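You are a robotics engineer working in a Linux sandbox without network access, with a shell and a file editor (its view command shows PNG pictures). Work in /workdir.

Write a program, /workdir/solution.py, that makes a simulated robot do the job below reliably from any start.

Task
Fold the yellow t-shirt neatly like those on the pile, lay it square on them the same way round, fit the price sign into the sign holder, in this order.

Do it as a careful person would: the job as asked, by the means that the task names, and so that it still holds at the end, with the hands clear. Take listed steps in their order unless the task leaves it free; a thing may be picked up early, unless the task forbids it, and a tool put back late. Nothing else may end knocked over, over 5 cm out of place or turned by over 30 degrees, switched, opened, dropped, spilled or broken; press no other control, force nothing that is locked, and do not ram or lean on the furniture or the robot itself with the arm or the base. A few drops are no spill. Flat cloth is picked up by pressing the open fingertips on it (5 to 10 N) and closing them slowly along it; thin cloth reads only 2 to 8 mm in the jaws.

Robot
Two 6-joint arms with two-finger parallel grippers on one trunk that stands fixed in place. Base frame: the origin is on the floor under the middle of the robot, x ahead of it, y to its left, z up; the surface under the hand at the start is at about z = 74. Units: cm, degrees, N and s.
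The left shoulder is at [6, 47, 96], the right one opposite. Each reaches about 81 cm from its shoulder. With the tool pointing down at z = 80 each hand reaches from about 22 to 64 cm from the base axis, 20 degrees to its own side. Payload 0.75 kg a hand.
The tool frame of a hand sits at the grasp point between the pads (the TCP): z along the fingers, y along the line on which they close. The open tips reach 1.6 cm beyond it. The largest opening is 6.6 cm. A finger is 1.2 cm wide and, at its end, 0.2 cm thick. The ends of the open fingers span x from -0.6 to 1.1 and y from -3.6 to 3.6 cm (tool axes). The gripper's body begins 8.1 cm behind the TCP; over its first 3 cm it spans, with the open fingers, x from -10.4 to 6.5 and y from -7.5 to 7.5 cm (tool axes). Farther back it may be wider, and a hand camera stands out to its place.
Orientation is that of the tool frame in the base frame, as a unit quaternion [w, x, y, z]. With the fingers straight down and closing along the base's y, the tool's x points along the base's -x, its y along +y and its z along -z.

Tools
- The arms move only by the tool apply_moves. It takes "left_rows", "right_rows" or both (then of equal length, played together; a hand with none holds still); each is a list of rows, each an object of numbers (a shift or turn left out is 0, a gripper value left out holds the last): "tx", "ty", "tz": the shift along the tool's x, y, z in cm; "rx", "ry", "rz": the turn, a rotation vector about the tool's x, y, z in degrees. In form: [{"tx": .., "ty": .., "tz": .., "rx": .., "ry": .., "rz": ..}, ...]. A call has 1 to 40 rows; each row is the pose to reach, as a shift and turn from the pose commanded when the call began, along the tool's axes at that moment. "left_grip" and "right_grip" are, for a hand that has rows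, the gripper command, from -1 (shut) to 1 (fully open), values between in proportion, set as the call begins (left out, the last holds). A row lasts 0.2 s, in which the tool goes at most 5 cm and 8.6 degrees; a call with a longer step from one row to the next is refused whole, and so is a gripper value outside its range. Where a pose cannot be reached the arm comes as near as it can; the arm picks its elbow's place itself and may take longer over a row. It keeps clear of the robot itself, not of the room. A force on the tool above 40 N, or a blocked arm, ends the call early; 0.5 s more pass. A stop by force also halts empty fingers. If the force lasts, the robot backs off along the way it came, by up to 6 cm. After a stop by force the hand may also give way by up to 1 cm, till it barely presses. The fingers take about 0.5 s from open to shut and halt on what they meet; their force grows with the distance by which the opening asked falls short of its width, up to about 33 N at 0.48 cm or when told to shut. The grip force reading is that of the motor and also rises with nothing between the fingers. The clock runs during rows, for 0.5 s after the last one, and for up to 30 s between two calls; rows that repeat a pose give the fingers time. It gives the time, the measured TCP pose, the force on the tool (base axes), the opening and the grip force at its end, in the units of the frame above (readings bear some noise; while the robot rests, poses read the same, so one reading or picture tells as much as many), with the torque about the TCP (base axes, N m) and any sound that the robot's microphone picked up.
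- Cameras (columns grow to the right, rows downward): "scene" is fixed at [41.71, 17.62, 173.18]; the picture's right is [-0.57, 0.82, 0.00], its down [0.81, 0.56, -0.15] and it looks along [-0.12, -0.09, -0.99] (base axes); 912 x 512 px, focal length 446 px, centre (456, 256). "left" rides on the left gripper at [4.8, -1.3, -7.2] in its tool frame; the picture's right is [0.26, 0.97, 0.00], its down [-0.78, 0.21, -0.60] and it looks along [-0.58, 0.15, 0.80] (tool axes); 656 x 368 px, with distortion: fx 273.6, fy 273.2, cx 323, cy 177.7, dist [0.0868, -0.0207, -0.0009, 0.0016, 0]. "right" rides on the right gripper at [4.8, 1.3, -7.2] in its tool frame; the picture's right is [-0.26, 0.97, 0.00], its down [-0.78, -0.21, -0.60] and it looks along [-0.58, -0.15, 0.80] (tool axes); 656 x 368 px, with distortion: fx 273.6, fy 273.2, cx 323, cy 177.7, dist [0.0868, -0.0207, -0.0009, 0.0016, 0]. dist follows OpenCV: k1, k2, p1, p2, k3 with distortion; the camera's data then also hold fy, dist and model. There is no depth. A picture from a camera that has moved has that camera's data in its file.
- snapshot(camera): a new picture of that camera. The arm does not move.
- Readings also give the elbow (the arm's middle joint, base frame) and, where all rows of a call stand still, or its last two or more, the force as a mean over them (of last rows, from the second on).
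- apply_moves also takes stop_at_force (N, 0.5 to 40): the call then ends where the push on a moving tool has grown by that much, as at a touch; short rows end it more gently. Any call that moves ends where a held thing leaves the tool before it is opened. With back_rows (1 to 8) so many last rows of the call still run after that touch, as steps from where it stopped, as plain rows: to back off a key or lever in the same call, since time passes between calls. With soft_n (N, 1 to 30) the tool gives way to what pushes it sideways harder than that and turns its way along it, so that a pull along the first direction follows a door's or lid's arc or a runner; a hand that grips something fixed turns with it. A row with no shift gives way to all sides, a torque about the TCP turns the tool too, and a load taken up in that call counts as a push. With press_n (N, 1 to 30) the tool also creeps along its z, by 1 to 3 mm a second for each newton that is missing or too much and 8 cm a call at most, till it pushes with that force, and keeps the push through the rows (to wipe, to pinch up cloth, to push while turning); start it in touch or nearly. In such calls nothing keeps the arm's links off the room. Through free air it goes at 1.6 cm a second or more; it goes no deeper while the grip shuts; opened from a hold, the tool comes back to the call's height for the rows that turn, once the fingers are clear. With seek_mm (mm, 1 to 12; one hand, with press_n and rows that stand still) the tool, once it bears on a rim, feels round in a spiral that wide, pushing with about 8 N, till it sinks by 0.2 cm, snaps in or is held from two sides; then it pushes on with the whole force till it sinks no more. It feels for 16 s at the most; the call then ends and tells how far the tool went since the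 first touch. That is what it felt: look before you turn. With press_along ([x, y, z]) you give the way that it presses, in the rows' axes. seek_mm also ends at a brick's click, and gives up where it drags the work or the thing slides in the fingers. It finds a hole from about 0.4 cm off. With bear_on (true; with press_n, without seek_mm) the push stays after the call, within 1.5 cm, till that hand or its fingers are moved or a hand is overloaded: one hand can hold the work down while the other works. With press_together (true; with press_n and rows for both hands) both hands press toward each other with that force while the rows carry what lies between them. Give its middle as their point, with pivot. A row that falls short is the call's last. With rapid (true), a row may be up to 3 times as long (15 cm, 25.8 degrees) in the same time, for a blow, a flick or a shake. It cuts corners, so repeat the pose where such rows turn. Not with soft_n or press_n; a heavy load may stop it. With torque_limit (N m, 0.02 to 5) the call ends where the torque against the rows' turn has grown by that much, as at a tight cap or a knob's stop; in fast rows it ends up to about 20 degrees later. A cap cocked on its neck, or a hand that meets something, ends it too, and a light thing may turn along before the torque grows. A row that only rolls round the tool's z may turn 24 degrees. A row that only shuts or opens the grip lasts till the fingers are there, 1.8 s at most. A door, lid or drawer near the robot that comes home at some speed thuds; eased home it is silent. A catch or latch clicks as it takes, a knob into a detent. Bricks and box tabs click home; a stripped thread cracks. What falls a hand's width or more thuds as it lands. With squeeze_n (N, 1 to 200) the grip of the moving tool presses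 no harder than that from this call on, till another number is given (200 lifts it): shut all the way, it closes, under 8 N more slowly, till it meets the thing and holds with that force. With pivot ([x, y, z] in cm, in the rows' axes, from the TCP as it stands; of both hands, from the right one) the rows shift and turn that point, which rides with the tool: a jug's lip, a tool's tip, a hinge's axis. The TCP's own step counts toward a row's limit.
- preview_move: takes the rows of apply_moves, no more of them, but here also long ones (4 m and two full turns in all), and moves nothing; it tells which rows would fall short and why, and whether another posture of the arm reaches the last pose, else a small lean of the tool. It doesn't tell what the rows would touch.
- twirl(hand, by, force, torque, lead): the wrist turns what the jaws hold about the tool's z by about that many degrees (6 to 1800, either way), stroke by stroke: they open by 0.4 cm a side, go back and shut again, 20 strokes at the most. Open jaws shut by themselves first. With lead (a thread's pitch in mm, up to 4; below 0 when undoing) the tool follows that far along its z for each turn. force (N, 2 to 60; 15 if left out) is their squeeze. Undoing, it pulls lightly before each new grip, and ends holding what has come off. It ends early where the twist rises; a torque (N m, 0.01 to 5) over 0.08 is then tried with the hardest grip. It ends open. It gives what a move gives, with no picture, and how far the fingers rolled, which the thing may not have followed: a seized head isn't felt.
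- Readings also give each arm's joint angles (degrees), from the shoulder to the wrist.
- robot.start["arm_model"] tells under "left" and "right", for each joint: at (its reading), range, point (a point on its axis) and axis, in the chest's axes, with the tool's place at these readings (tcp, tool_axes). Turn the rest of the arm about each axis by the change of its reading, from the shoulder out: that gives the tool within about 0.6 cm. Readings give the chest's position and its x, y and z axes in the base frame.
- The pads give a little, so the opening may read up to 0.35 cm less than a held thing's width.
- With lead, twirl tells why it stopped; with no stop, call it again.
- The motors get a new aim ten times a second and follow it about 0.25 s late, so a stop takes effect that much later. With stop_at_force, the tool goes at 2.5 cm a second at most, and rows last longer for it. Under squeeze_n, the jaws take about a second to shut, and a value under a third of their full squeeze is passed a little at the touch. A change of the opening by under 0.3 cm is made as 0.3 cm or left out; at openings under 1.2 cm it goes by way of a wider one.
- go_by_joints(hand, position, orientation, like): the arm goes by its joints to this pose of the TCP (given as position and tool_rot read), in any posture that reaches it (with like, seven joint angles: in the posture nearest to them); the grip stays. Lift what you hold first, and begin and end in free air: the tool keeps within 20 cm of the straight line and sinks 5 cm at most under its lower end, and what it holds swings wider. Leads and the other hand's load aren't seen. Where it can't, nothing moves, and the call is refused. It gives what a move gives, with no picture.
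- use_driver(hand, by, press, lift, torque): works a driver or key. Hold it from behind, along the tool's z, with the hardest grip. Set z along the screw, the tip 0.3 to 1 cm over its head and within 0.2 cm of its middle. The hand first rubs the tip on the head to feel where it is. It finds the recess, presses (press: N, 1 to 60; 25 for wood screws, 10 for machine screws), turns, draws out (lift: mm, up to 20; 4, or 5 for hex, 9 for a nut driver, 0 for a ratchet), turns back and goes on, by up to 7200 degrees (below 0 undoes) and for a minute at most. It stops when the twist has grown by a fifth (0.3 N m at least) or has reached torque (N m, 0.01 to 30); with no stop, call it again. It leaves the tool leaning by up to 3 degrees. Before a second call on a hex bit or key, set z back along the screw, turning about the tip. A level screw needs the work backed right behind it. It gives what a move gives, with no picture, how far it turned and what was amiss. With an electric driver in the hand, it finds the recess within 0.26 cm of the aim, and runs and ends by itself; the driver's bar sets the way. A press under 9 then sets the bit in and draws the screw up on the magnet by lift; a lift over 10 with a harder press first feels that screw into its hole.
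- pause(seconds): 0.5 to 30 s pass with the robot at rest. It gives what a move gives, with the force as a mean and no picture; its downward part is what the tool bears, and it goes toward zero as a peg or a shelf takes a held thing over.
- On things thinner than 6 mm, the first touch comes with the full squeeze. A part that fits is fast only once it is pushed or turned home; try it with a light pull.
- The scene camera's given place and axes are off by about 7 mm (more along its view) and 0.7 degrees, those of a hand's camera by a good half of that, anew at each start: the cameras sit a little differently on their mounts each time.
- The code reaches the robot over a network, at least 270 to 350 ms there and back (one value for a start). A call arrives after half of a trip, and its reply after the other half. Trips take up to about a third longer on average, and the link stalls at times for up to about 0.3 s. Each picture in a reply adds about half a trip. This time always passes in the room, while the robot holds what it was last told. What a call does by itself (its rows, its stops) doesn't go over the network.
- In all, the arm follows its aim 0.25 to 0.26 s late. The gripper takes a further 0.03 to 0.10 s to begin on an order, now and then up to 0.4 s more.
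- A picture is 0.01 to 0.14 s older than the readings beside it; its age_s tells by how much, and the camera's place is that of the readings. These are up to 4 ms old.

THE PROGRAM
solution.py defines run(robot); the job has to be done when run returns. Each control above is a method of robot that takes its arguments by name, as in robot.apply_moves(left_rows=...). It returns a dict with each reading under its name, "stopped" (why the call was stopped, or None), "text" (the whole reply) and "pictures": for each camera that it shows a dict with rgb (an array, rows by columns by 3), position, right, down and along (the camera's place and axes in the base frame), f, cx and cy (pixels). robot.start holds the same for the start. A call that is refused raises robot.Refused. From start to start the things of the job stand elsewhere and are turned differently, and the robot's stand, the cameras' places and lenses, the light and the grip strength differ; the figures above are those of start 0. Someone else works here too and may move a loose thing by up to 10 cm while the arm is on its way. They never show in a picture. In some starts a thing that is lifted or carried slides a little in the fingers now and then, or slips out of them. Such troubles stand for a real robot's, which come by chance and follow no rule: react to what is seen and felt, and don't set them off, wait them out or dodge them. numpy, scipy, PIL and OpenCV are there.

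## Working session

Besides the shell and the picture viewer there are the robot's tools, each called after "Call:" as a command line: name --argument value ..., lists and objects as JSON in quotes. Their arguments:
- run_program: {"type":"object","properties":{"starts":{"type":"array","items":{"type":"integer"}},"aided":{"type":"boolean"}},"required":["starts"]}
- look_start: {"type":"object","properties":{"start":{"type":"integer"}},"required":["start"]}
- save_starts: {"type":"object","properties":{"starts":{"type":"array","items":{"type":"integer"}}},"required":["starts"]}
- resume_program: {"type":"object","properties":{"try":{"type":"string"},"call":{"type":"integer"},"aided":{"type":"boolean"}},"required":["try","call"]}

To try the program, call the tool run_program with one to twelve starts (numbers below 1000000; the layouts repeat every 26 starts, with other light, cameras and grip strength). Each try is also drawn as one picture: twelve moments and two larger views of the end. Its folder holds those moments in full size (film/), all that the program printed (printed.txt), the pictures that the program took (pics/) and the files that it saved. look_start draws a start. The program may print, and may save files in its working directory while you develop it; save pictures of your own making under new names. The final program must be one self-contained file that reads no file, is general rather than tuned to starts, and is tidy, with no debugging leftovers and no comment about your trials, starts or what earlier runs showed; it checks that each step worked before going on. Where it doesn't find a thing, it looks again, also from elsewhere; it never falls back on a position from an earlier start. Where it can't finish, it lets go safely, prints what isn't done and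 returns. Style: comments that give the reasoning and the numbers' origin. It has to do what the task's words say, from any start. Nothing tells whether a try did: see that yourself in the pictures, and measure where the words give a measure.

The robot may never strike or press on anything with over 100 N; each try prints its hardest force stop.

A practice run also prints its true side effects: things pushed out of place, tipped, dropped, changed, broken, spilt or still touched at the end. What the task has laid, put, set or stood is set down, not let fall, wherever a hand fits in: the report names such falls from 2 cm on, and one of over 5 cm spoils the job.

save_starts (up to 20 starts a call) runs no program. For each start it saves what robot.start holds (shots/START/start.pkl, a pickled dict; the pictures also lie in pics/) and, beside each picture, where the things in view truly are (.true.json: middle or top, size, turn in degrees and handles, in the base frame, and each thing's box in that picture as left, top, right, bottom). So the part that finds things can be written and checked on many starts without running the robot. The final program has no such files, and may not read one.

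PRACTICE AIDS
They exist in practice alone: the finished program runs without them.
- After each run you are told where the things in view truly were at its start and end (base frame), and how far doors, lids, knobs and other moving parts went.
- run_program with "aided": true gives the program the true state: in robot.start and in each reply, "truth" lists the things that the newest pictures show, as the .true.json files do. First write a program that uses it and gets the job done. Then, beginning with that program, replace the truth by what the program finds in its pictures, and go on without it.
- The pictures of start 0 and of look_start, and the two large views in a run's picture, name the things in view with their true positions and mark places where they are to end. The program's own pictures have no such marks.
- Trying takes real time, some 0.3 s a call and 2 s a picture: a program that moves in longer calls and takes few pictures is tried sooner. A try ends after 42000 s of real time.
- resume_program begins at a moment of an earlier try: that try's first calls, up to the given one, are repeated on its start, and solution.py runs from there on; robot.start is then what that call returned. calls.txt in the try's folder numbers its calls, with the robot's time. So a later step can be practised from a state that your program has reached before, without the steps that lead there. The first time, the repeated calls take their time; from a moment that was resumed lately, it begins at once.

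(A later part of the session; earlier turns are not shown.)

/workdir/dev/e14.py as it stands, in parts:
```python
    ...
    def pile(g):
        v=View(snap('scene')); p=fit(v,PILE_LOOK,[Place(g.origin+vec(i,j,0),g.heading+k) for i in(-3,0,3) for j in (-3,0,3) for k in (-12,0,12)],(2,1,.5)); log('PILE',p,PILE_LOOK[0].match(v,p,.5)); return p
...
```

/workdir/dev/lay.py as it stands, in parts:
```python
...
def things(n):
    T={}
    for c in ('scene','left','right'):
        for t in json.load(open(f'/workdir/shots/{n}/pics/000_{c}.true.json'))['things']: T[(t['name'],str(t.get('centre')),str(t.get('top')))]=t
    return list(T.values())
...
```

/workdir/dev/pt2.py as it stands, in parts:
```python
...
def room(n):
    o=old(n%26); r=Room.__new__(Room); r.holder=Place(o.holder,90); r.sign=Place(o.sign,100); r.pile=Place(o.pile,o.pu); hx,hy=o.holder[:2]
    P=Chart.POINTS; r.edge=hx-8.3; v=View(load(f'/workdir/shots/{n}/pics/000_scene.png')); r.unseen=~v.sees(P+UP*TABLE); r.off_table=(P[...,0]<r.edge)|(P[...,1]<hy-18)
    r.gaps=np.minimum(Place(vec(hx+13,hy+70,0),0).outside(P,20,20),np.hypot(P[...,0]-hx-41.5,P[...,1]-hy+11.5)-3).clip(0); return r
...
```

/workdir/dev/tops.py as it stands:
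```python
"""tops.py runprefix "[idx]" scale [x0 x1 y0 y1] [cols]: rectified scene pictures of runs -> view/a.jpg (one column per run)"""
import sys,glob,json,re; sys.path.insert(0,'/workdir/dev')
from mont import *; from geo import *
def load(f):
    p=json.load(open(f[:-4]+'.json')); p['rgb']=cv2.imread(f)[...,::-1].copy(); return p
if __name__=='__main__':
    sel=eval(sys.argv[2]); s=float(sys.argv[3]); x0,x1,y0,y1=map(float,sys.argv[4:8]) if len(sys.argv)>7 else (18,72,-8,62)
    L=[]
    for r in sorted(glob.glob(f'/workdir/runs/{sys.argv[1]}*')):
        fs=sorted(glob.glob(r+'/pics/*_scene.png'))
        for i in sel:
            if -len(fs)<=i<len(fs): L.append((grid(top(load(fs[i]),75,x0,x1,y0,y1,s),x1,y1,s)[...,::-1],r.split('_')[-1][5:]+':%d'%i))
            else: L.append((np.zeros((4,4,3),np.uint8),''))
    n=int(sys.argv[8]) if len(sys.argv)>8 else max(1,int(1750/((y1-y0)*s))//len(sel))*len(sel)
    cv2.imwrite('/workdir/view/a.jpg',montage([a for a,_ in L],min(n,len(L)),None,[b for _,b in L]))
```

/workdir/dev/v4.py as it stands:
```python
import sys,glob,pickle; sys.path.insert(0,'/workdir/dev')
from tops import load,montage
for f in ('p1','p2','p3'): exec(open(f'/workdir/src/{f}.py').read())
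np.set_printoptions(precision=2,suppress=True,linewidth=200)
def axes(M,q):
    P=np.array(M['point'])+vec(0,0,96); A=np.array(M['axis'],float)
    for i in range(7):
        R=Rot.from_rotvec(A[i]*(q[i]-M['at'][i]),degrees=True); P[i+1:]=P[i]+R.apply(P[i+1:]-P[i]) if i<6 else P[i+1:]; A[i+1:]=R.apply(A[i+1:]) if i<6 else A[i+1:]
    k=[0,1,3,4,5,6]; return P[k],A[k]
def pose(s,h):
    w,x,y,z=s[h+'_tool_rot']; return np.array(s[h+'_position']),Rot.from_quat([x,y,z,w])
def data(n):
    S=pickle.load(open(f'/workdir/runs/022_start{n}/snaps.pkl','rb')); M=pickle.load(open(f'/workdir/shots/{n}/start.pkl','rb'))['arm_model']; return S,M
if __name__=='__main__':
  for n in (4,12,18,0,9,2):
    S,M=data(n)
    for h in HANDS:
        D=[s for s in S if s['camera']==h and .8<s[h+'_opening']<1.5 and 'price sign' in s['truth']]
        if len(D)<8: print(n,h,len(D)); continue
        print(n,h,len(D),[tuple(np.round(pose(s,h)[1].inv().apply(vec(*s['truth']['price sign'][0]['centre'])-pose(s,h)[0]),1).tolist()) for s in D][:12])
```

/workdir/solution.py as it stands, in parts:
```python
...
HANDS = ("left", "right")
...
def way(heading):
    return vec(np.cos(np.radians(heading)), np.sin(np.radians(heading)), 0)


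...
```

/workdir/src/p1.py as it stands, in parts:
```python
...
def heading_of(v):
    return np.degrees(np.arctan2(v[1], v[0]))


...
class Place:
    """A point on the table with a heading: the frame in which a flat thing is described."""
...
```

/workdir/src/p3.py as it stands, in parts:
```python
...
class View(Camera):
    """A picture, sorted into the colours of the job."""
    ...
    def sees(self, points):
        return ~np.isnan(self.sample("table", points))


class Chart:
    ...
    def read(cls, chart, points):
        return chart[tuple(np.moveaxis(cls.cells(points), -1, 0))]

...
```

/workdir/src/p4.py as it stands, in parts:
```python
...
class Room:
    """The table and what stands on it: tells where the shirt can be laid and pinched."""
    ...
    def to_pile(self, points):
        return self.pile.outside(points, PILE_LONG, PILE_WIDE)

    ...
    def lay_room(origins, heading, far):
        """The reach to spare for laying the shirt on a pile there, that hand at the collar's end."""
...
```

```bash
cd /workdir; cat dev/e11.py
```

```text
def pinch(b,spots,width=4.0,above=7,force=6):
    """spots: hand -> (point on the surface, closing heading)"""
    W={}; hd={}
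    for h,(p,closing) in spots.items():
        R,hd[h]=level(h,p,closing,margin=1.,z=p[2]); t=R.apply([0,0,1.]); q=p-1.6*t+UP*0.5*np.hypot(*t[:2])
        W[h]=[(q+UP*k,leaned(h,q+UP*k,R,.6)) for k in (above,2.4,.7)]
    b.move({h:w[:2] for h,w in W.items()},{h:grip(width) for h in W},tag='over')
    e={h:b.pose(h)[0]-b.cmd[h][0] for h in W}
    b.move({h:[(w[2][0]-e[h]*A(1,1,0)-UP*.4,w[2][1])] for h,w in W.items()},step=.8,tag='down')
    for h in W:
        kw=dict(press_n=force,press_along=[float(x) for x in b.cmd[h][1].inv().apply(-UP)])
        b.path({h:[b.cmd[h]]*5},tag='press',**kw)
        b.path({h:[b.cmd[h]]},{h:-1},tag='shut',**kw)
    b.holding(W)
    return hd
def spread(b,room):
    hx,hy=room.holder[:2]
    t=b.shirt(); o=np.array(t['own_corners']); c=np.array(t['centre'])
    e=room.ease('right',GRID); k=(np.linalg.norm(GRID-A(hx+3,min(hy+24,16),0),axis=1)+100*(room.to_pile(GRID)<0)-5*np.minimum(e,2.5)).argmin(); T=GRID[k][:2]; a=ang(o[2]-c); b.log('T',T,e[k])
    p=v3(c,77); _,R=held('left',p)
    b.move({'right':[(A(26,-22,105),aim(50,15))],'left':[(p+UP*14,leaned('left',p+UP*14,R))]})
    b.go('left',(p,R),tag='in'); b.jaws({'left':1.4})
    q=v3(T-11.0*hdir(-100)[:2],77.5); RT=Rot.from_euler('z',-100-a,degrees=True)*aim(bearing('left',p),0)
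    b.go('left',(q,RT),tag='slide'); b.jaws({'left':4.3})
    t=b.park(['left'],14); o=np.array(t['own_corners']); c=np.array(t['centre'])
    pr=o[2][:2]-unit((o[2]-c)[:2])*0.8; d=unit((o[3]-c)[:2]); pl=o[3][:2]+d*0.2
    b.move({'right':[held('right',v3(pr,92))],'left':[held('left',v3(pl,92))]})
    pinch(b,{'right':(v3(pr,74.2),bearing('right',pr)+90),'left':(v3(pl,74.2),ang(d)+90)})
    hd={'left':None,'right':None}; S=22.3
    b.move({'right':[held('right',A(42,8,z),lo=15) for z in (84,92,99)],'left':[held('left',A(44,22,110),lo=20),held('left',A(43,19,125),lo=50),held('left',A(42,16,139),lo=84)]},hold=2,tag='hang'); b.holding()
    b.path({h:[(b.cmd[h][0]+A(dx,0,0),leaned(h,b.cmd[h][0]+A(dx,0,0),b.cmd[h][1])) for dx in (4,6,2,-3,-6,-2,3,6,2,0,0,0)] for h in SH},tag='shake',rapid=True)
    _,H,U,m=plan_flat(room); u=hdir(U); l=hdir(U+90); b.log('flat',H,U,m)
    def at(s,z): return H+u*s-l*S+UP*max(z,83),H+u*s+l*S+UP*z
    b.move({'right':[held('right',A(40,4,108),lo=15),held('right',at(2,116)[0],lo=15)],'left':[held('left',A(50,33,132),lo=66),held('left',at(2,115)[1],lo=20)]},hold=3,tag='level'); b.holding()
    P=[at(s,z) for s,z in [(0,109),(0,107.5),(6,104),(26,84),(29,81)]]
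    b.carry({'right':[p[0] for p in P],'left':[p[1] for p in P]},hd,lo={'right':15},step=3,tag='layfwd'); b.holding()
    b.jaws({h:4 for h in SH})
    return b.park(),U
def double(b,room,t,far,side):
    o=np.array(t['own_corners']); o[:,2]=0; l=unit(o[0]-o[1]); u=A(l[1],-l[0],0); w=np.linalg.norm(o[0]-o[1]); b.log('hem',w,ang(u))
    if w<27: raise Exception('hem short')
    Q=(o[0]+o[1])/2+u*20.3+UP*74.2; S=13.8; P={'right':Q-l*S,'left':Q+l*S}
    b.move({h:[held(h,v3(P[h],90))] for h in SH})
    hd=pinch(b,{h:(P[h],ang(u)) for h in SH},3.5); a0=ang(u)
    _,F,U,m=plan_double(room,far,side); u=hdir(U); l=hdir(U+90); b.log('double',F,U,m)
    def go(P,**kw):
        b.move({'right':[held('right',v3(c-hdir(k+90)*S,z),lo=15) for c,k,z in P],'left':[held('left',v3(c+hdir(k+90)*S,z),hd['left']+k-a0) for c,k,z in P]},**kw)
    z0=float(room.height(np.stack([F+l*S,F-l*S]),3).max()); z1=float(room.height(np.stack([F+u*20+l*j for j in(-9,0,9)])).mean())
    go([(Q+hdir(a0)*3,a0,88),(Q+hdir(a0)*6,a0,105)],step=3.5,tag='up')
    go([(F+u*22,U,z1+28)],step=3.5,hold=3,tag='over'); b.holding(); b.snap(); b.shirt()
    go([(F+u*22,U,z1+23.5),(F+u*2,U,z0+5.5),(F,U,z0+4)],step=2.5,tag='layback')
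    F=v3((b.pose('left')[0]+b.pose('right')[0])/2,0)
    b.jaws({h:3.5 for h in SH})
    return b.park(),F,U
def place(b,room,t,F,U,far,side):
    near='left' if far=='right' else 'right'; n=v3(t['neck'],0); u=hdir(U); l=hdir(U+90); b.log('neck',(n-F)@u,(n-F)@l,'hem',[np.round([(v3(c,0)-F)@u,(v3(c,0)-F)@l],1) for c in t['own_corners']])
    P={near:F+l*side*CREASE+u*1.5,far:F+u*ALONG+l*((n-F)@l+side*CREASE)}
    P={h:v3(p,float(room.height(p))+.4) for h,p in P.items()}
    b.move({h:[held(h,v3(P[h],92))] for h in SH})
    pinch(b,{h:(P[h],U+bearing(h,room.pile)+90-room.pu) for h in SH},4)
    span=np.linalg.norm((P[far]-P[near])[:2]); u1=hdir(room.pu); l1=hdir(room.pu+90)*side; N=room.pile-u1*9.7; B=v3(P[near],0)
    def pose(h,p,k):
        hd=bearing(h,p); s=1 if h=='right' else -1
        if h==far and s*wrap(hd-k)<40:
            for d in (40,35,30,25,20):
                q=held(h,p,k+s*d,lo=15)
                if s*wrap(hd-k)<d and posture(h,*q)[0]>.5 and 0: return q
        return held(h,p,lo=15)
    def go(W,**kw): return b.move({near:[pose(near,v3(c,z),k) for c,k,z in W],far:[pose(far,v3(c+hdir(k)*span,z),k) for c,k,z in W]},**kw)
    a0=ang(P[far]-P[near]); a=room.pu
    go([(B-l*side*1,a0,86),(B-l*side*5,a0,100),(B-l*side*2,(a0+a)/2,117)],step=3.5,tag='up'); b.holding()
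    go([(N+l1*5,a,117)],step=3,hold=4,tag='over'); b.holding(); b.snap(); b.shirt()
    go([(N+l1*5.5,a,PILE+34.5),(N+l1*1,a,PILE+30.5),(N-l1*10.5,a,PILE+19.5)],step=2.5,tag='lay1'); b.snap(); b.shirt()
    go([(N+l1*7,a,PILE+5),(N+l1*9.5,a,PILE+4)],step=2.5,tag='lay2')
    b.jaws({h:2.5 for h in SH}); b.park()
def main(b):
    pile=max(b.thing('folded yellow t-shirt'),key=lambda t:t['centre'][2])
    room=Room(b.thing('sign holder')[0]['top'],b.thing('price sign')[0]['centre'],pile['centre'],pile['yaw']+90)
    far,side=min((('left',-1),('right',-1),('right',1)),key=lambda k:room.short(*k)+(k[1]>0)*2); b.log(far,side,room.short(far,side))
    t,U=spread(b,room); t,F,U=double(b,room,t,far,side); place(b,room,t,F,U,far,side)
```

```bash
cd /workdir; cat dev/pt2.py; cat dev/v16.py; cat dev/mock.py | head -120; cat dev/rows.py
```

```text
from v4 import *; exec(open('/workdir/src/p4.py').read()); from plantest import room as old; import time
Place.__repr__=lambda s:'(%3.0f %3.0f h%3.0f)'%(s.origin[0],s.origin[1],s.heading)
def room(n):
    o=old(n%26); r=Room.__new__(Room); r.holder=Place(o.holder,90); r.sign=Place(o.sign,100); r.pile=Place(o.pile,o.pu); hx,hy=o.holder[:2]
    P=Chart.POINTS; r.edge=hx-8.3; v=View(load(f'/workdir/shots/{n}/pics/000_scene.png')); r.unseen=~v.sees(P+UP*TABLE); r.off_table=(P[...,0]<r.edge)|(P[...,1]<hy-18)
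    r.gaps=np.minimum(Place(vec(hx+13,hy+70,0),0).outside(P,20,20),np.hypot(P[...,0]-hx-41.5,P[...,1]-hy+11.5)-3).clip(0); return r
if __name__=='__main__':
  for n in eval(sys.argv[1]):
    t=time.time(); r=room(n)
    try: far,g=r.plan()
    except Trouble: print(n,'NONE'); continue
    q=r.with_pile(g); f=q.flat_place(); d=q.doubled_place(far)
    print('%2d %s %-5s shift %3.0f %3.0f %3.0f | F %5.1f %s | D %5.1f %s | T %s a%2.0f %.0fs'%(n,r.pile,far,*(g.origin-r.pile.origin)[:2],g.heading-r.pile.heading,*f,*d,q.heap_place()[:2],abs(bearing(far,g(6,-9.3))-g.heading),time.time()-t),flush=True)
from v4 import *; from lay import things; from tops import top,grid; import re,os
from plantest import room
X0,X1,Y0,Y1,S=22,82,-22,54,5.6
px=lambda p:(int((Y1-p[1])*S),int((X1-p[0])*S))
L=[];N=[]
def draw(p,look,place,v,name,pts=()):
    im=np.ascontiguousarray(top(p,74.5,X0,X1,Y0,Y1,S)[...,::-1])
    for o in look:
        for q in place.to_base(o.points): cv2.circle(im,px(q),1,(255,0,255),-1)
    for q in pts: cv2.circle(im,px(q),3,(0,0,255),1)
    L.append(im); N.append(name)
for n in (7,10,11,16,22,24):
    r=f'/workdir/runs/016_start{n}'; fs=sorted(glob.glob(r+'/pics/*_scene.png')); txt=open(r+'/log.txt').read()
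    T=[np.array(eval(m)) for m in re.findall(r'SHIRT (\[\[.*?\]\])',txt)]; R=room(n)
    p=load(fs[1]); v=View(p); off=find_holder(v).origin-R.holder; pile=find_pile(v); c=loose_cloth(v,pile); e=sleeve_ends(c)
    print(n,'edge',Chart.POINTS[table_top(v)][:,0].min()-off[0]-R.holder[0],'area',len(c)/16,'ends',(e[0]-off-T[1][2])[:2],(e[1]-off-T[1][3])[:2],np.linalg.norm(e[0]-e[1]))
    draw(p,[],pile,v,str(n),e)
    m=re.search(r'flat \[(.*?)\] (-?\d+)',txt); G=Place(np.fromstring(m[1],sep=' '),int(m[2])); p=load(fs[2]); v=View(p)
    P=fit(v,FLAT_LOOK,around(G,8,18),(2,1,.5)); mo=Chart.blobs(Chart.of(v,'mountain',75)>.5,3); mo=[P.to_own(b) for b in mo]; mo=[b for b in mo if abs(b[:,1].mean())<8 and 18<b[:,0].mean()<34]
    print('   flat',P.to_own(T[2][:2]+off)[:,:2].ravel(),FLAT_LOOK[0].match(v,P,1),[(np.percentile(b[:,0],[5,50,95]),b[:,1].mean()) for b in mo]); draw(p,FLAT_LOOK,P,v,'')
    m=re.search(r'double \[(.*?)\] (-?\d+)',txt)
    if not m: L.append(L[-1]*0); N.append(''); continue
    G=Place(np.fromstring(m[1],sep=' '),int(m[2])); p=load(fs[4]); v=View(p); P=fit(v,DOUBLED_LOOK,around(G,6,12),(2,1,.5))
    print('   D1',G.to_own(P.origin-off)[:2],P.heading-G.heading,[np.round(o.match(v,P,1),2) for o in DOUBLED_LOOK]); draw(p,DOUBLED_LOOK,P,v,'')
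cv2.imwrite('/workdir/view/a.jpg',montage(L[1::3]+L[2::3],4,None,N[0::3]*2))
"""kinematic dry run of solution.py: catches code errors and over-long rows"""
import sys,os,json,pickle,runpy,copy,numpy as np
from scipy.spatial.transform import Rotation as Rot
class Refused(Exception): pass
class Mock:
    Refused=Refused
    def __init__(s,n):
        s.start=pickle.load(open(f'/workdir/shots/{n}/start.pkl','rb')); T={}
        for c in ('scene','left','right'):
            for t in json.load(open(f'/workdir/shots/{n}/pics/000_{c}.true.json'))['things']: T[(t['name'],str(t.get('centre')))]=t
        s.start['truth']=list(T.values()); s.st={k:v for k,v in s.start.items() if k not in('pictures','arm_model')}; s.st['text']=''
    def apply_moves(s,**k):
        st=s.st=dict(s.st); f=3 if k.get('rapid') else 1; L=set()
        for h in('left','right'):
            if h+'_rows' not in k: continue
            rows=k[h+'_rows']; assert 1<=len(rows)<=40; L.add(len(rows))
            q=st[h+'_tool_rot']; R=Rot.from_quat([*q[1:],q[0]]); t0=np.zeros(3); r0=Rot.identity()
            for r in rows:
                t=np.array([r.get(a,0) for a in('tx','ty','tz')]); rr=Rot.from_rotvec([r.get(a,0) for a in('rx','ry','rz')],degrees=True)
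                assert np.linalg.norm(t-t0)<=5*f+1e-3,('step',h,t-t0); assert np.degrees((r0.inv()*rr).magnitude())<=8.6*f+1e-3,('turn',h,np.degrees((r0.inv()*rr).magnitude()))
                t0,r0=t,rr
            st[h+'_position']=np.round(np.array(st[h+'_position'])+R.apply(t0),2).tolist(); q=(R*r0).as_quat(); st[h+'_tool_rot']=[q[3],*q[:3]]
            if h+'_grip' in k: assert -1<=k[h+'_grip']<=1; st[h+'_opening']=round(max(.75,(k[h+'_grip']+1)*3.3),2)
        assert len(L)==1; st['clock']=round(st['clock']+L.pop()*.2+.9,1)
        return dict(st,pictures={})
    def snapshot(s,camera): return dict(s.st,pictures={camera:s.start['pictures'][camera]})
    def go_by_joints(s,hand,position,orientation,like):
        s.st=dict(s.st); s.st[hand+'_position']=position; s.st[hand+'_tool_rot']=orientation; return dict(s.st,pictures={})
    def pause(s,seconds): return dict(s.st,pictures={})
if __name__=='__main__':
    os.makedirs('/tmp/mock',exist_ok=True); os.chdir('/tmp/mock')
    for n in sys.argv[1:]:
        m=Mock(int(n)); runpy.run_path('/workdir/solution.py')['run'](m)
        print(n,'ok',m.st['clock'],[l.strip() for l in open('log.txt') if 'REACH' in l or 'Error' in l] if os.path.exists('log.txt') else '')
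"""rows.py run "starts" "[idx]" scale x0 x1 y0 y1 -> view/a.jpg, one row per start"""
import sys,glob; sys.path.insert(0,'/workdir/dev')
from tops import *
run=sys.argv[1]; sel=eval(sys.argv[3]); s=float(sys.argv[4]); x0,x1,y0,y1=map(float,sys.argv[5:9]); L=[]
for n in sys.argv[2].split():
    fs=sorted(glob.glob(f'/workdir/runs/{run}_start{n}/pics/*_scene.png'))
    for i in sel:
        L.append((grid(top(load(fs[i]),76,x0,x1,y0,y1,s),x1,y1,s)[...,::-1],n+':%d'%i) if -len(fs)<=i<len(fs) else (np.zeros((4,4,3),np.uint8),''))
cv2.imwrite('/workdir/view/a.jpg',montage([a for a,_ in L],int(sys.argv[9]) if len(sys.argv)>9 else len(sel),None,[b for _,b in L]))
```

```bash
cd /workdir/dev; timeout 550 python3 pt2.py "range(26)"
```

```text
 0 ( 50   4 h  4) left  shift   0   0  12 | F  -0.2 ( 30  40 h-40) | D  -2.3 ( 28  27 h  0) | T [35. 15.] a60 3s
 1 ( 57  -2 h 14) right shift   0   0   0 | F  -3.7 ( 39  39 h-50) | D  -2.8 ( 42  30 h-55) | T [41. 13.] a18 2s
 2 ( 56 -20 h  2) right shift  -4   6 -24 | F  -5.1 ( 28  17 h  0) | D  -5.8 ( 33  18 h-15) | T [37. 14.] a47 3s
 3 ( 55 -16 h 18) right shift  -1   8 -24 | F  -4.8 ( 26  22 h  0) | D  -5.2 ( 40  28 h-40) | T [41. 13.] a34 2s
 4 ( 66  12 h  4) left  shift -10  -2   0 | F   3.7 ( 36  42 h-50) | D  -0.4 ( 35  27 h-15) | T [39. 16.] a43 1s
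 5 ( 58   4 h  1) left  shift  -3   2 -12 | F   0.6 ( 37  40 h-55) | D  -1.1 ( 35  23 h-10) | T [39. 14.] a33 1s
 6 ( 58   2 h  0) right shift  -1  -7 -24 | F  -3.6 ( 34  34 h-35) | D  -3.3 ( 42  30 h-55) | T [41. 13.] a55 2s
 7 ( 60 -13 h-18) right shift  -1   1 -12 | F  -6.0 ( 27  21 h  0) | D  -6.0 ( 38  23 h-30) | T [41. 13.] a54 3s
 8 ( 50 -16 h 16) right shift  -1   5 -24 | F  -7.3 ( 26  21 h -5) | D  -5.7 ( 32  21 h-20) | T [37. 14.] a36 3s
 9 ( 60  -8 h  8) right shift  -1   0 -24 | F  -4.9 ( 39  33 h-45) | D  -4.3 ( 43  28 h-55) | T [41. 13.] a43 3s
10 ( 56  -2 h 22) right shift   0   0 -12 | F  -2.1 ( 43  39 h-55) | D  -1.7 ( 41  32 h-50) | T [41. 13.] a23 2s
11 ( 58  -4 h  2) right shift   0   0   0 | F  -4.1 ( 41  37 h-55) | D  -3.1 ( 42  30 h-55) | T [41. 13.] a28 2s
12 ( 62  -4 h 19) right shift  -6   0 -12 | F  -6.5 ( 23  25 h  0) | D  -5.5 ( 28  19 h  0) | T [37. 14.] a24 3s
13 ( 59   3 h-26) right shift  -2  -8 -12 | F  -4.4 ( 41  36 h-55) | D  -5.1 ( 43  29 h-55) | T [41. 13.] a70 1s
14 ( 59  -3 h -9) right shift  -2  -3 -12 | F  -4.9 ( 41  36 h-50) | D  -4.0 ( 43  29 h-60) | T [41. 13.] a51 2s
15 ( 68   7 h-20) left  shift -13   0  12 | F   2.1 ( 37  40 h-55) | D  -1.1 ( 35  22 h-10) | T [39. 14.] a35 1s
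16 ( 56  -3 h -1) right shift   0   0   0 | F  -4.0 ( 23  26 h  0) | D  -3.4 ( 37  32 h-50) | T [37. 13.] a33 3s
17 NONE
18 NONE
19 ( 57 -16 h  7) right shift  -1   6 -24 | F  -4.9 ( 28  22 h  0) | D  -5.4 ( 40  28 h-40) | T [41. 13.] a43 2s
20 ( 65  -2 h 17) right shift  -7  -4 -24 | F  -5.6 ( 23  25 h  0) | D  -5.0 ( 29  21 h -5) | T [37. 14.] a35 3s
21 ( 57  -2 h-12) right shift   0  -3 -24 | F  -3.9 ( 35  33 h-35) | D  -5.0 ( 43  29 h-55) | T [41. 13.] a68 2s
22 ( 61  -5 h -7) right shift  -2  -2 -12 | F  -5.0 ( 40  34 h-45) | D  -4.6 ( 43  27 h-55) | T [41. 13.] a47 2s
23 ( 66 -11 h  4) left  shift -12  17  24 | F   8.6 ( 41  39 h-60) | D  -0.1 ( 40  25 h-15) | T [43. 15.] a67 1s
24 ( 56   6 h  2) left  shift  -1   0 -12 | F  -3.9 ( 35  39 h-55) | D  -3.0 ( 37  23 h-15) | T [36. 14.] a34 1s
25 ( 63  -2 h 25) left  shift  -6  10  24 | F   3.5 ( 41  40 h-50) | D   0.8 ( 41  24 h-15) | T [43. 14.] a82 1s
```

View /workdir/start0/pics/000_scene.png

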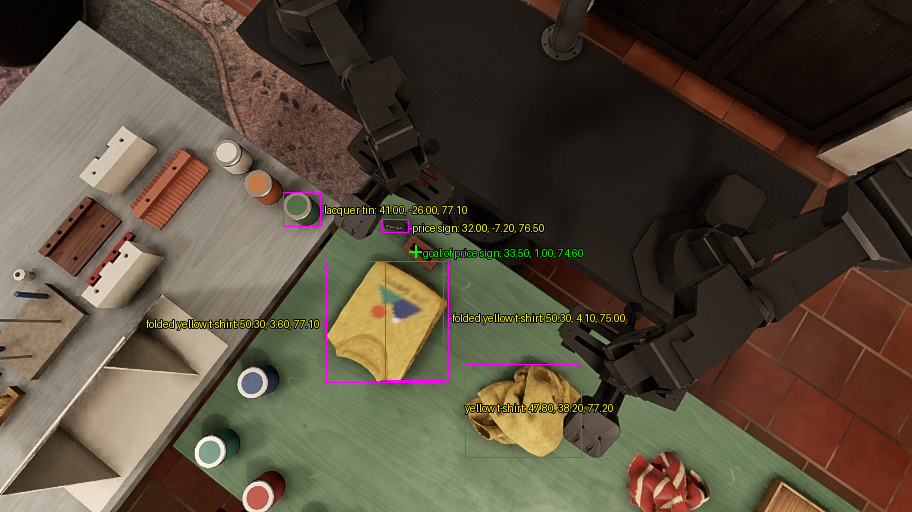

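```bash
cd /workdir/dev; cat > pt3.py <<'EOF'
from pt2 import *
for n in range(26):
    r=room(n)
    lr={f:round(float(Room.lay_room(r.pile.origin[None],r.pile.heading,f)[0]),1) for f in HANDS}
    print('%2d'%n,'holder',r.holder.origin[:2],'sign',r.sign.origin[:2],'pile',r.pile,lr,'gap h %.1f s %.1f'%(r.to_pile(r.holder.origin)-2,r.to_pile(r.sign.origin)-2.5))
EOF
python3 pt3.py; cat plantest.py | head -30
```

```text
 0 holder [33.5  1. ] sign [32.  -7.2] pile ( 50   4 h  4) {'left': 2.3, 'right': 0.1} gap h 3.5 s 5.1
 1 holder [38.5 -4. ] sign [ 40.5 -13. ] pile ( 57  -2 h 14) {'left': -6.5, 'right': 0.3} gap h 5.2 s 5.0
 2 holder [ 33.5 -19. ] sign [ 37.7 -30.6] pile ( 56 -20 h  2) {'left': -18.9, 'right': -11.1} gap h 8.6 s 4.3
 3 holder [ 38.5 -14. ] sign [ 35.1 -24.3] pile ( 55 -16 h 18) {'left': -15.8, 'right': -11.3} gap h 1.9 s 7.8
 4 holder [38.5  6. ] sign [39.5 -7.9] pile ( 66  12 h  4) {'left': -5.8, 'right': -16.4} gap h 14.6 s 14.0
 5 holder [38.5  1. ] sign [ 45. -11.] pile ( 58   4 h  1) {'left': -2.7, 'right': -5.7} gap h 6.1 s 3.1
 6 holder [38.5 -4. ] sign [ 36.8 -11. ] pile ( 58   2 h  0) {'left': -3.7, 'right': -3.9} gap h 5.6 s 6.8
 7 holder [ 38.5 -14. ] sign [ 34.3 -19.8] pile ( 60 -13 h-18) {'left': -15.3, 'right': -3.0} gap h 6.4 s 8.1
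 8 holder [ 33.5 -14. ] sign [ 31.2 -22.5] pile ( 50 -16 h 16) {'left': -12.7, 'right': -8.5} gap h 2.1 s 6.1
 9 holder [38.5 -4. ] sign [ 34.7 -17.1] pile ( 60  -8 h  8) {'left': -12.8, 'right': -4.7} gap h 7.2 s 12.3
10 holder [38.5 -4. ] sign [ 38.  -10.9] pile ( 56  -2 h 22) {'left': -5.3, 'right': -0.2} gap h 3.0 s 5.6
11 holder [38.5 -4. ] sign [ 38.1 -16.8] pile ( 58  -4 h  2) {'left': -8.4, 'right': 0.3} gap h 5.9 s 6.3
12 holder [33.5 -9. ] sign [ 42.5 -20.5] pile ( 62  -4 h 19) {'left': -11.5, 'right': -5.1} gap h 15.1 s 9.9
13 holder [38.5 -4. ] sign [ 45.5 -14.4] pile ( 59   3 h-26) {'left': -1.9, 'right': -6.1} gap h 4.2 s 10.0
14 holder [38.5 -4. ] sign [ 39.  -18.4] pile ( 59  -3 h -9) {'left': -7.7, 'right': -2.0} gap h 6.6 s 6.8
15 holder [38.5  1. ] sign [ 52.  -11.2] pile ( 68   7 h-20) {'left': -8.9, 'right': -15.3} gap h 12.2 s 10.6
16 holder [33.5  1. ] sign [32.4 -7.5] pile ( 56  -3 h -1) {'left': -6.2, 'right': 0.7} gap h 9.1 s 9.6
17 holder [43.5 -4. ] sign [47.5 -8.2] pile ( 66  -4 h -5) {'left': -13.6, 'right': -6.2} gap h 8.7 s 3.9
18 holder [43.5  1. ] sign [ 50.3 -12.3] pile ( 66   7 h-19) {'left': -7.2, 'right': -13.6} gap h 5.8 s 11.3
19 holder [ 38.5 -14. ] sign [ 34.6 -15.6] pile ( 57 -16 h  7) {'left': -17.1, 'right': -9.9} gap h 5.1 s 8.6
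20 holder [33.5 -9. ] sign [ 40.7 -16.9] pile ( 65  -2 h 17) {'left': -12.5, 'right': -5.2} gap h 18.4 s 13.4
21 holder [38.5 -4. ] sign [ 38.9 -13.5] pile ( 57  -2 h-12) {'left': -5.5, 'right': -1.1} gap h 4.2 s 3.3
22 holder [38.5 -4. ] sign [ 34.7 -16.5] pile ( 61  -5 h -7) {'left': -11.0, 'right': -1.4} gap h 8.8 s 10.5
23 holder [43.5 -9. ] sign [ 47. -19.] pile ( 66 -11 h  4) {'left': -19.2, 'right': -9.9} gap h 8.9 s 5.6
24 holder [33.5  1. ] sign [ 44.4 -10.8] pile ( 56   6 h  2) {'left': -0.0, 'right': -5.4} gap h 9.0 s 4.4
25 holder [43.5 -4. ] sign [ 46.  -17.5] pile ( 63  -2 h 25) {'left': -10.8, 'right': -5.4} gap h 5.1 s 8.0
import sys; sys.path.insert(0,'/workdir/dev')
exec(open('/workdir/dev/lib2.py').read()); exec(open('/workdir/dev/plan.py').read())
from lay import things
EYE={12:((62,-4),19,(42.5,-20.5)),15:((68,7),-20,(52,-11.2)),23:((66,-11),4,(47,-19)),25:((63,-2),25,(46,-17.5))}
def room(n):
    T=things(n); g=lambda s:[t for t in T if t['name']==s]
    if n in EYE: c,a,sg=EYE[n]
    else:
        p=max(g('folded yellow t-shirt'),key=lambda t:t['centre'][2]); c=p['centre']; a=p['yaw']+90; sg=g('price sign')[0]['centre']
    return Room(g('sign holder')[0]['top'],sg,c,a)
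if __name__=='__main__':
  for n in range(26):
    r=room(n); f=plan_flat(r); out='%2d flat %5.1f %s %3d m%.1f |'%(n,f[0],np.round(f[1][:2]),f[2],f[3])
    for far,side in (('left',-1),('right',-1),('right',1),('left',1)):
        sh=r.short(far,side)
        if sh<5:
            d=plan_double(r,far,side); out+=' %s%+d short %.1f cost %.1f %s u%d |'%(far[0],side,sh,d[0],np.round(d[1][:2]),d[2])
    print(out)
```

```bash
cd /workdir/dev; cat > v17.py <<'EOF'
from v4 import *; from lay import things
exec(open('/workdir/src/p4.py').read())
Place.__repr__=lambda s:'(%3.0f %3.0f h%3.0f)'%(s.origin[0],s.origin[1],s.heading)
for n in range(46):
    T=things(n); t=[t for t in T if t['name']=='yellow t-shirt']
    if not t: print(n,'no truth'); continue
    t=t[0]; o=np.array(t['own_corners']); c=np.array(t['centre'])
    v=View(load(f'/workdir/shots/{n}/pics/000_scene.png'))
    ring=c+np.array([way(a)*12 for a in range(0,360,30)])
    print(n,c[:2],'chord %.0f'%heading_of(o[2]-o[3]),'len %.1f'%np.linalg.norm(o[2]-o[3]),'seen %.2f'%v.sees(ring).mean(),end=' | ' if n%2==0 else '\n')
EOF
python3 v17.py; cat /workdir/dev/v4.py | head -20; grep -n "def held" -A8 lib2.py; grep -il "left the tool\|slipped" /workdir/runs/01[1-6]*/log.txt | wc -l; grep -ih "left the tool\|slipped" /workdir/runs/01[1-6]*/log.txt | awk '{print $2}' | sort | uniq -c
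```

```text
0 [47.8 38.2] chord -53 len 20.6 seen 1.00 | 1 [54.6 22.5] chord -84 len 20.6 seen 1.00
2 [53.9 14.6] chord -52 len 20.6 seen 1.00 | 3 [61.9 24. ] chord -74 len 20.5 seen 0.75
4 [59.2 42.2] chord -54 len 20.7 seen 1.00 | 5 [53.8 39.2] chord -36 len 20.6 seen 1.00
6 [59.9 24.5] chord -67 len 20.7 seen 0.75 | 7 [61.1 19.9] chord -53 len 20.6 seen 0.75
8 [55.2 25.8] chord -54 len 20.6 seen 1.00 | 9 [61.3 32.9] chord -59 len 20.6 seen 0.75
10 [62.5 32. ] chord -52 len 20.6 seen 0.67 | 11 [52.9 33.4] chord -48 len 20.7 seen 0.75
12 [57.2 28.2] chord -62 len 20.7 seen 0.67 | 13 [61.2 29.7] chord -72 len 20.6 seen 1.00
14 [52.5 30.1] chord -82 len 20.6 seen 1.00 | 15 [53.2 30. ] chord -84 len 20.6 seen 1.00
16 [57.1 33.7] chord -43 len 20.5 seen 0.83 | 17 [64.7 35.2] chord -36 len 20.6 seen 0.75
18 [56.  39.6] chord -58 len 20.7 seen 1.00 | 19 [60.5 17.1] chord -63 len 20.7 seen 1.00
20 [58.6 23.7] chord -76 len 20.6 seen 0.67 | 21 [55.  35.1] chord -57 len 20.6 seen 0.67
22 [62.4 34.2] chord -81 len 20.7 seen 1.00 | 23 [57.9 29.6] chord -66 len 20.7 seen 1.00
24 [50.4 37.1] chord -69 len 20.6 seen 0.83 | 25 [57.1 24.5] chord -77 len 20.6 seen 1.00
26 [47.8 38.2] chord -53 len 20.6 seen 1.00 | 27 [54.6 22.5] chord -84 len 20.6 seen 1.00
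28 [53.9 14.6] chord -52 len 20.6 seen 1.00 | 29 [61.9 24. ] chord -74 len 20.5 seen 1.00
30 [59.2 42.2] chord -54 len 20.7 seen 1.00 | 31 [53.8 39.2] chord -36 len 20.6 seen 1.00
32 [59.9 24.5] chord -67 len 20.7 seen 1.00 | 33 [61.1 19.9] chord -53 len 20.6 seen 0.75
34 [55.2 25.8] chord -54 len 20.6 seen 0.67 | 35 [61.3 32.9] chord -59 len 20.6 seen 1.00
36 [62.5 32. ] chord -52 len 20.7 seen 1.00 | 37 [52.9 33.3] chord -48 len 20.6 seen 0.67
38 [57.2 28.2] chord -62 len 20.7 seen 0.67 | 39 [61.2 29.7] chord -73 len 20.7 seen 0.75
40 [52.5 30. ] chord -82 len 20.6 seen 1.00 | 41 [53.2 30. ] chord -84 len 20.6 seen 1.00
42 [57.1 33.7] chord -43 len 20.6 seen 1.00 | 43 [64.7 35.3] chord -36 len 20.6 seen 1.00
44 [56.  39.6] chord -58 len 20.7 seen 1.00 | 45 [60.5 17.2] chord -63 len 20.6 seen 1.00
import sys,glob,pickle; sys.path.insert(0,'/workdir/dev')
from tops import load,montage
for f in ('p1','p2','p3'): exec(open(f'/workdir/src/{f}.py').read())
np.set_printoptions(precision=2,suppress=True,linewidth=200)
def axes(M,q):
    P=np.array(M['point'])+vec(0,0,96); A=np.array(M['axis'],float)
    for i in range(7):
        R=Rot.from_rotvec(A[i]*(q[i]-M['at'][i]),degrees=True); P[i+1:]=P[i]+R.apply(P[i+1:]-P[i]) if i<6 else P[i+1:]; A[i+1:]=R.apply(A[i+1:]) if i<6 else A[i+1:]
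    k=[0,1,3,4,5,6]; return P[k],A[k]
def pose(s,h):
    w,x,y,z=s[h+'_tool_rot']; return np.array(s[h+'_position']),Rot.from_quat([x,y,z,w])
def data(n):
    S=pickle.load(open(f'/workdir/runs/022_start{n}/snaps.pkl','rb')); M=pickle.load(open(f'/workdir/shots/{n}/start.pkl','rb'))['arm_model']; return S,M
if __name__=='__main__':
  for n in (4,12,18,0,9,2):
    S,M=data(n)
    for h in HANDS:
        D=[s for s in S if s['camera']==h and .8<s[h+'_opening']<1.5 and 'price sign' in s['truth']]
        if len(D)<8: print(n,h,len(D)); continue
        print(n,h,len(D),[tuple(np.round(pose(s,h)[1].inv().apply(vec(*s['truth']['price sign'][0]['centre'])-pose(s,h)[0]),1).tolist()) for s in D][:12])
36:def held(h,p,heading=None,lo=0):
37-    """pose at p, tool's back toward heading (None: radial), least lean"""
38-    return np.array(p,float),leaned(h,p,aim(bearing(h,p) if heading is None else heading),lo=lo)
39-def level(h,p,closing,margin=1.2,z=TABLE):
40-    """both tips at one height, jaws closing about along the given heading; -> R, heading"""
41-    p=v3(p,z+1.4); best=None
42-    for d in (0,10,-10,20,-20,30,-30,45,-45,60,-60,75,-75,90):
43-        hd=closing+d-90
44-        if abs(wrap(hd-bearing(h,p)))>90: hd+=180
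18
      3 hang
     10 jaws
      2 lift
      6 slide
```

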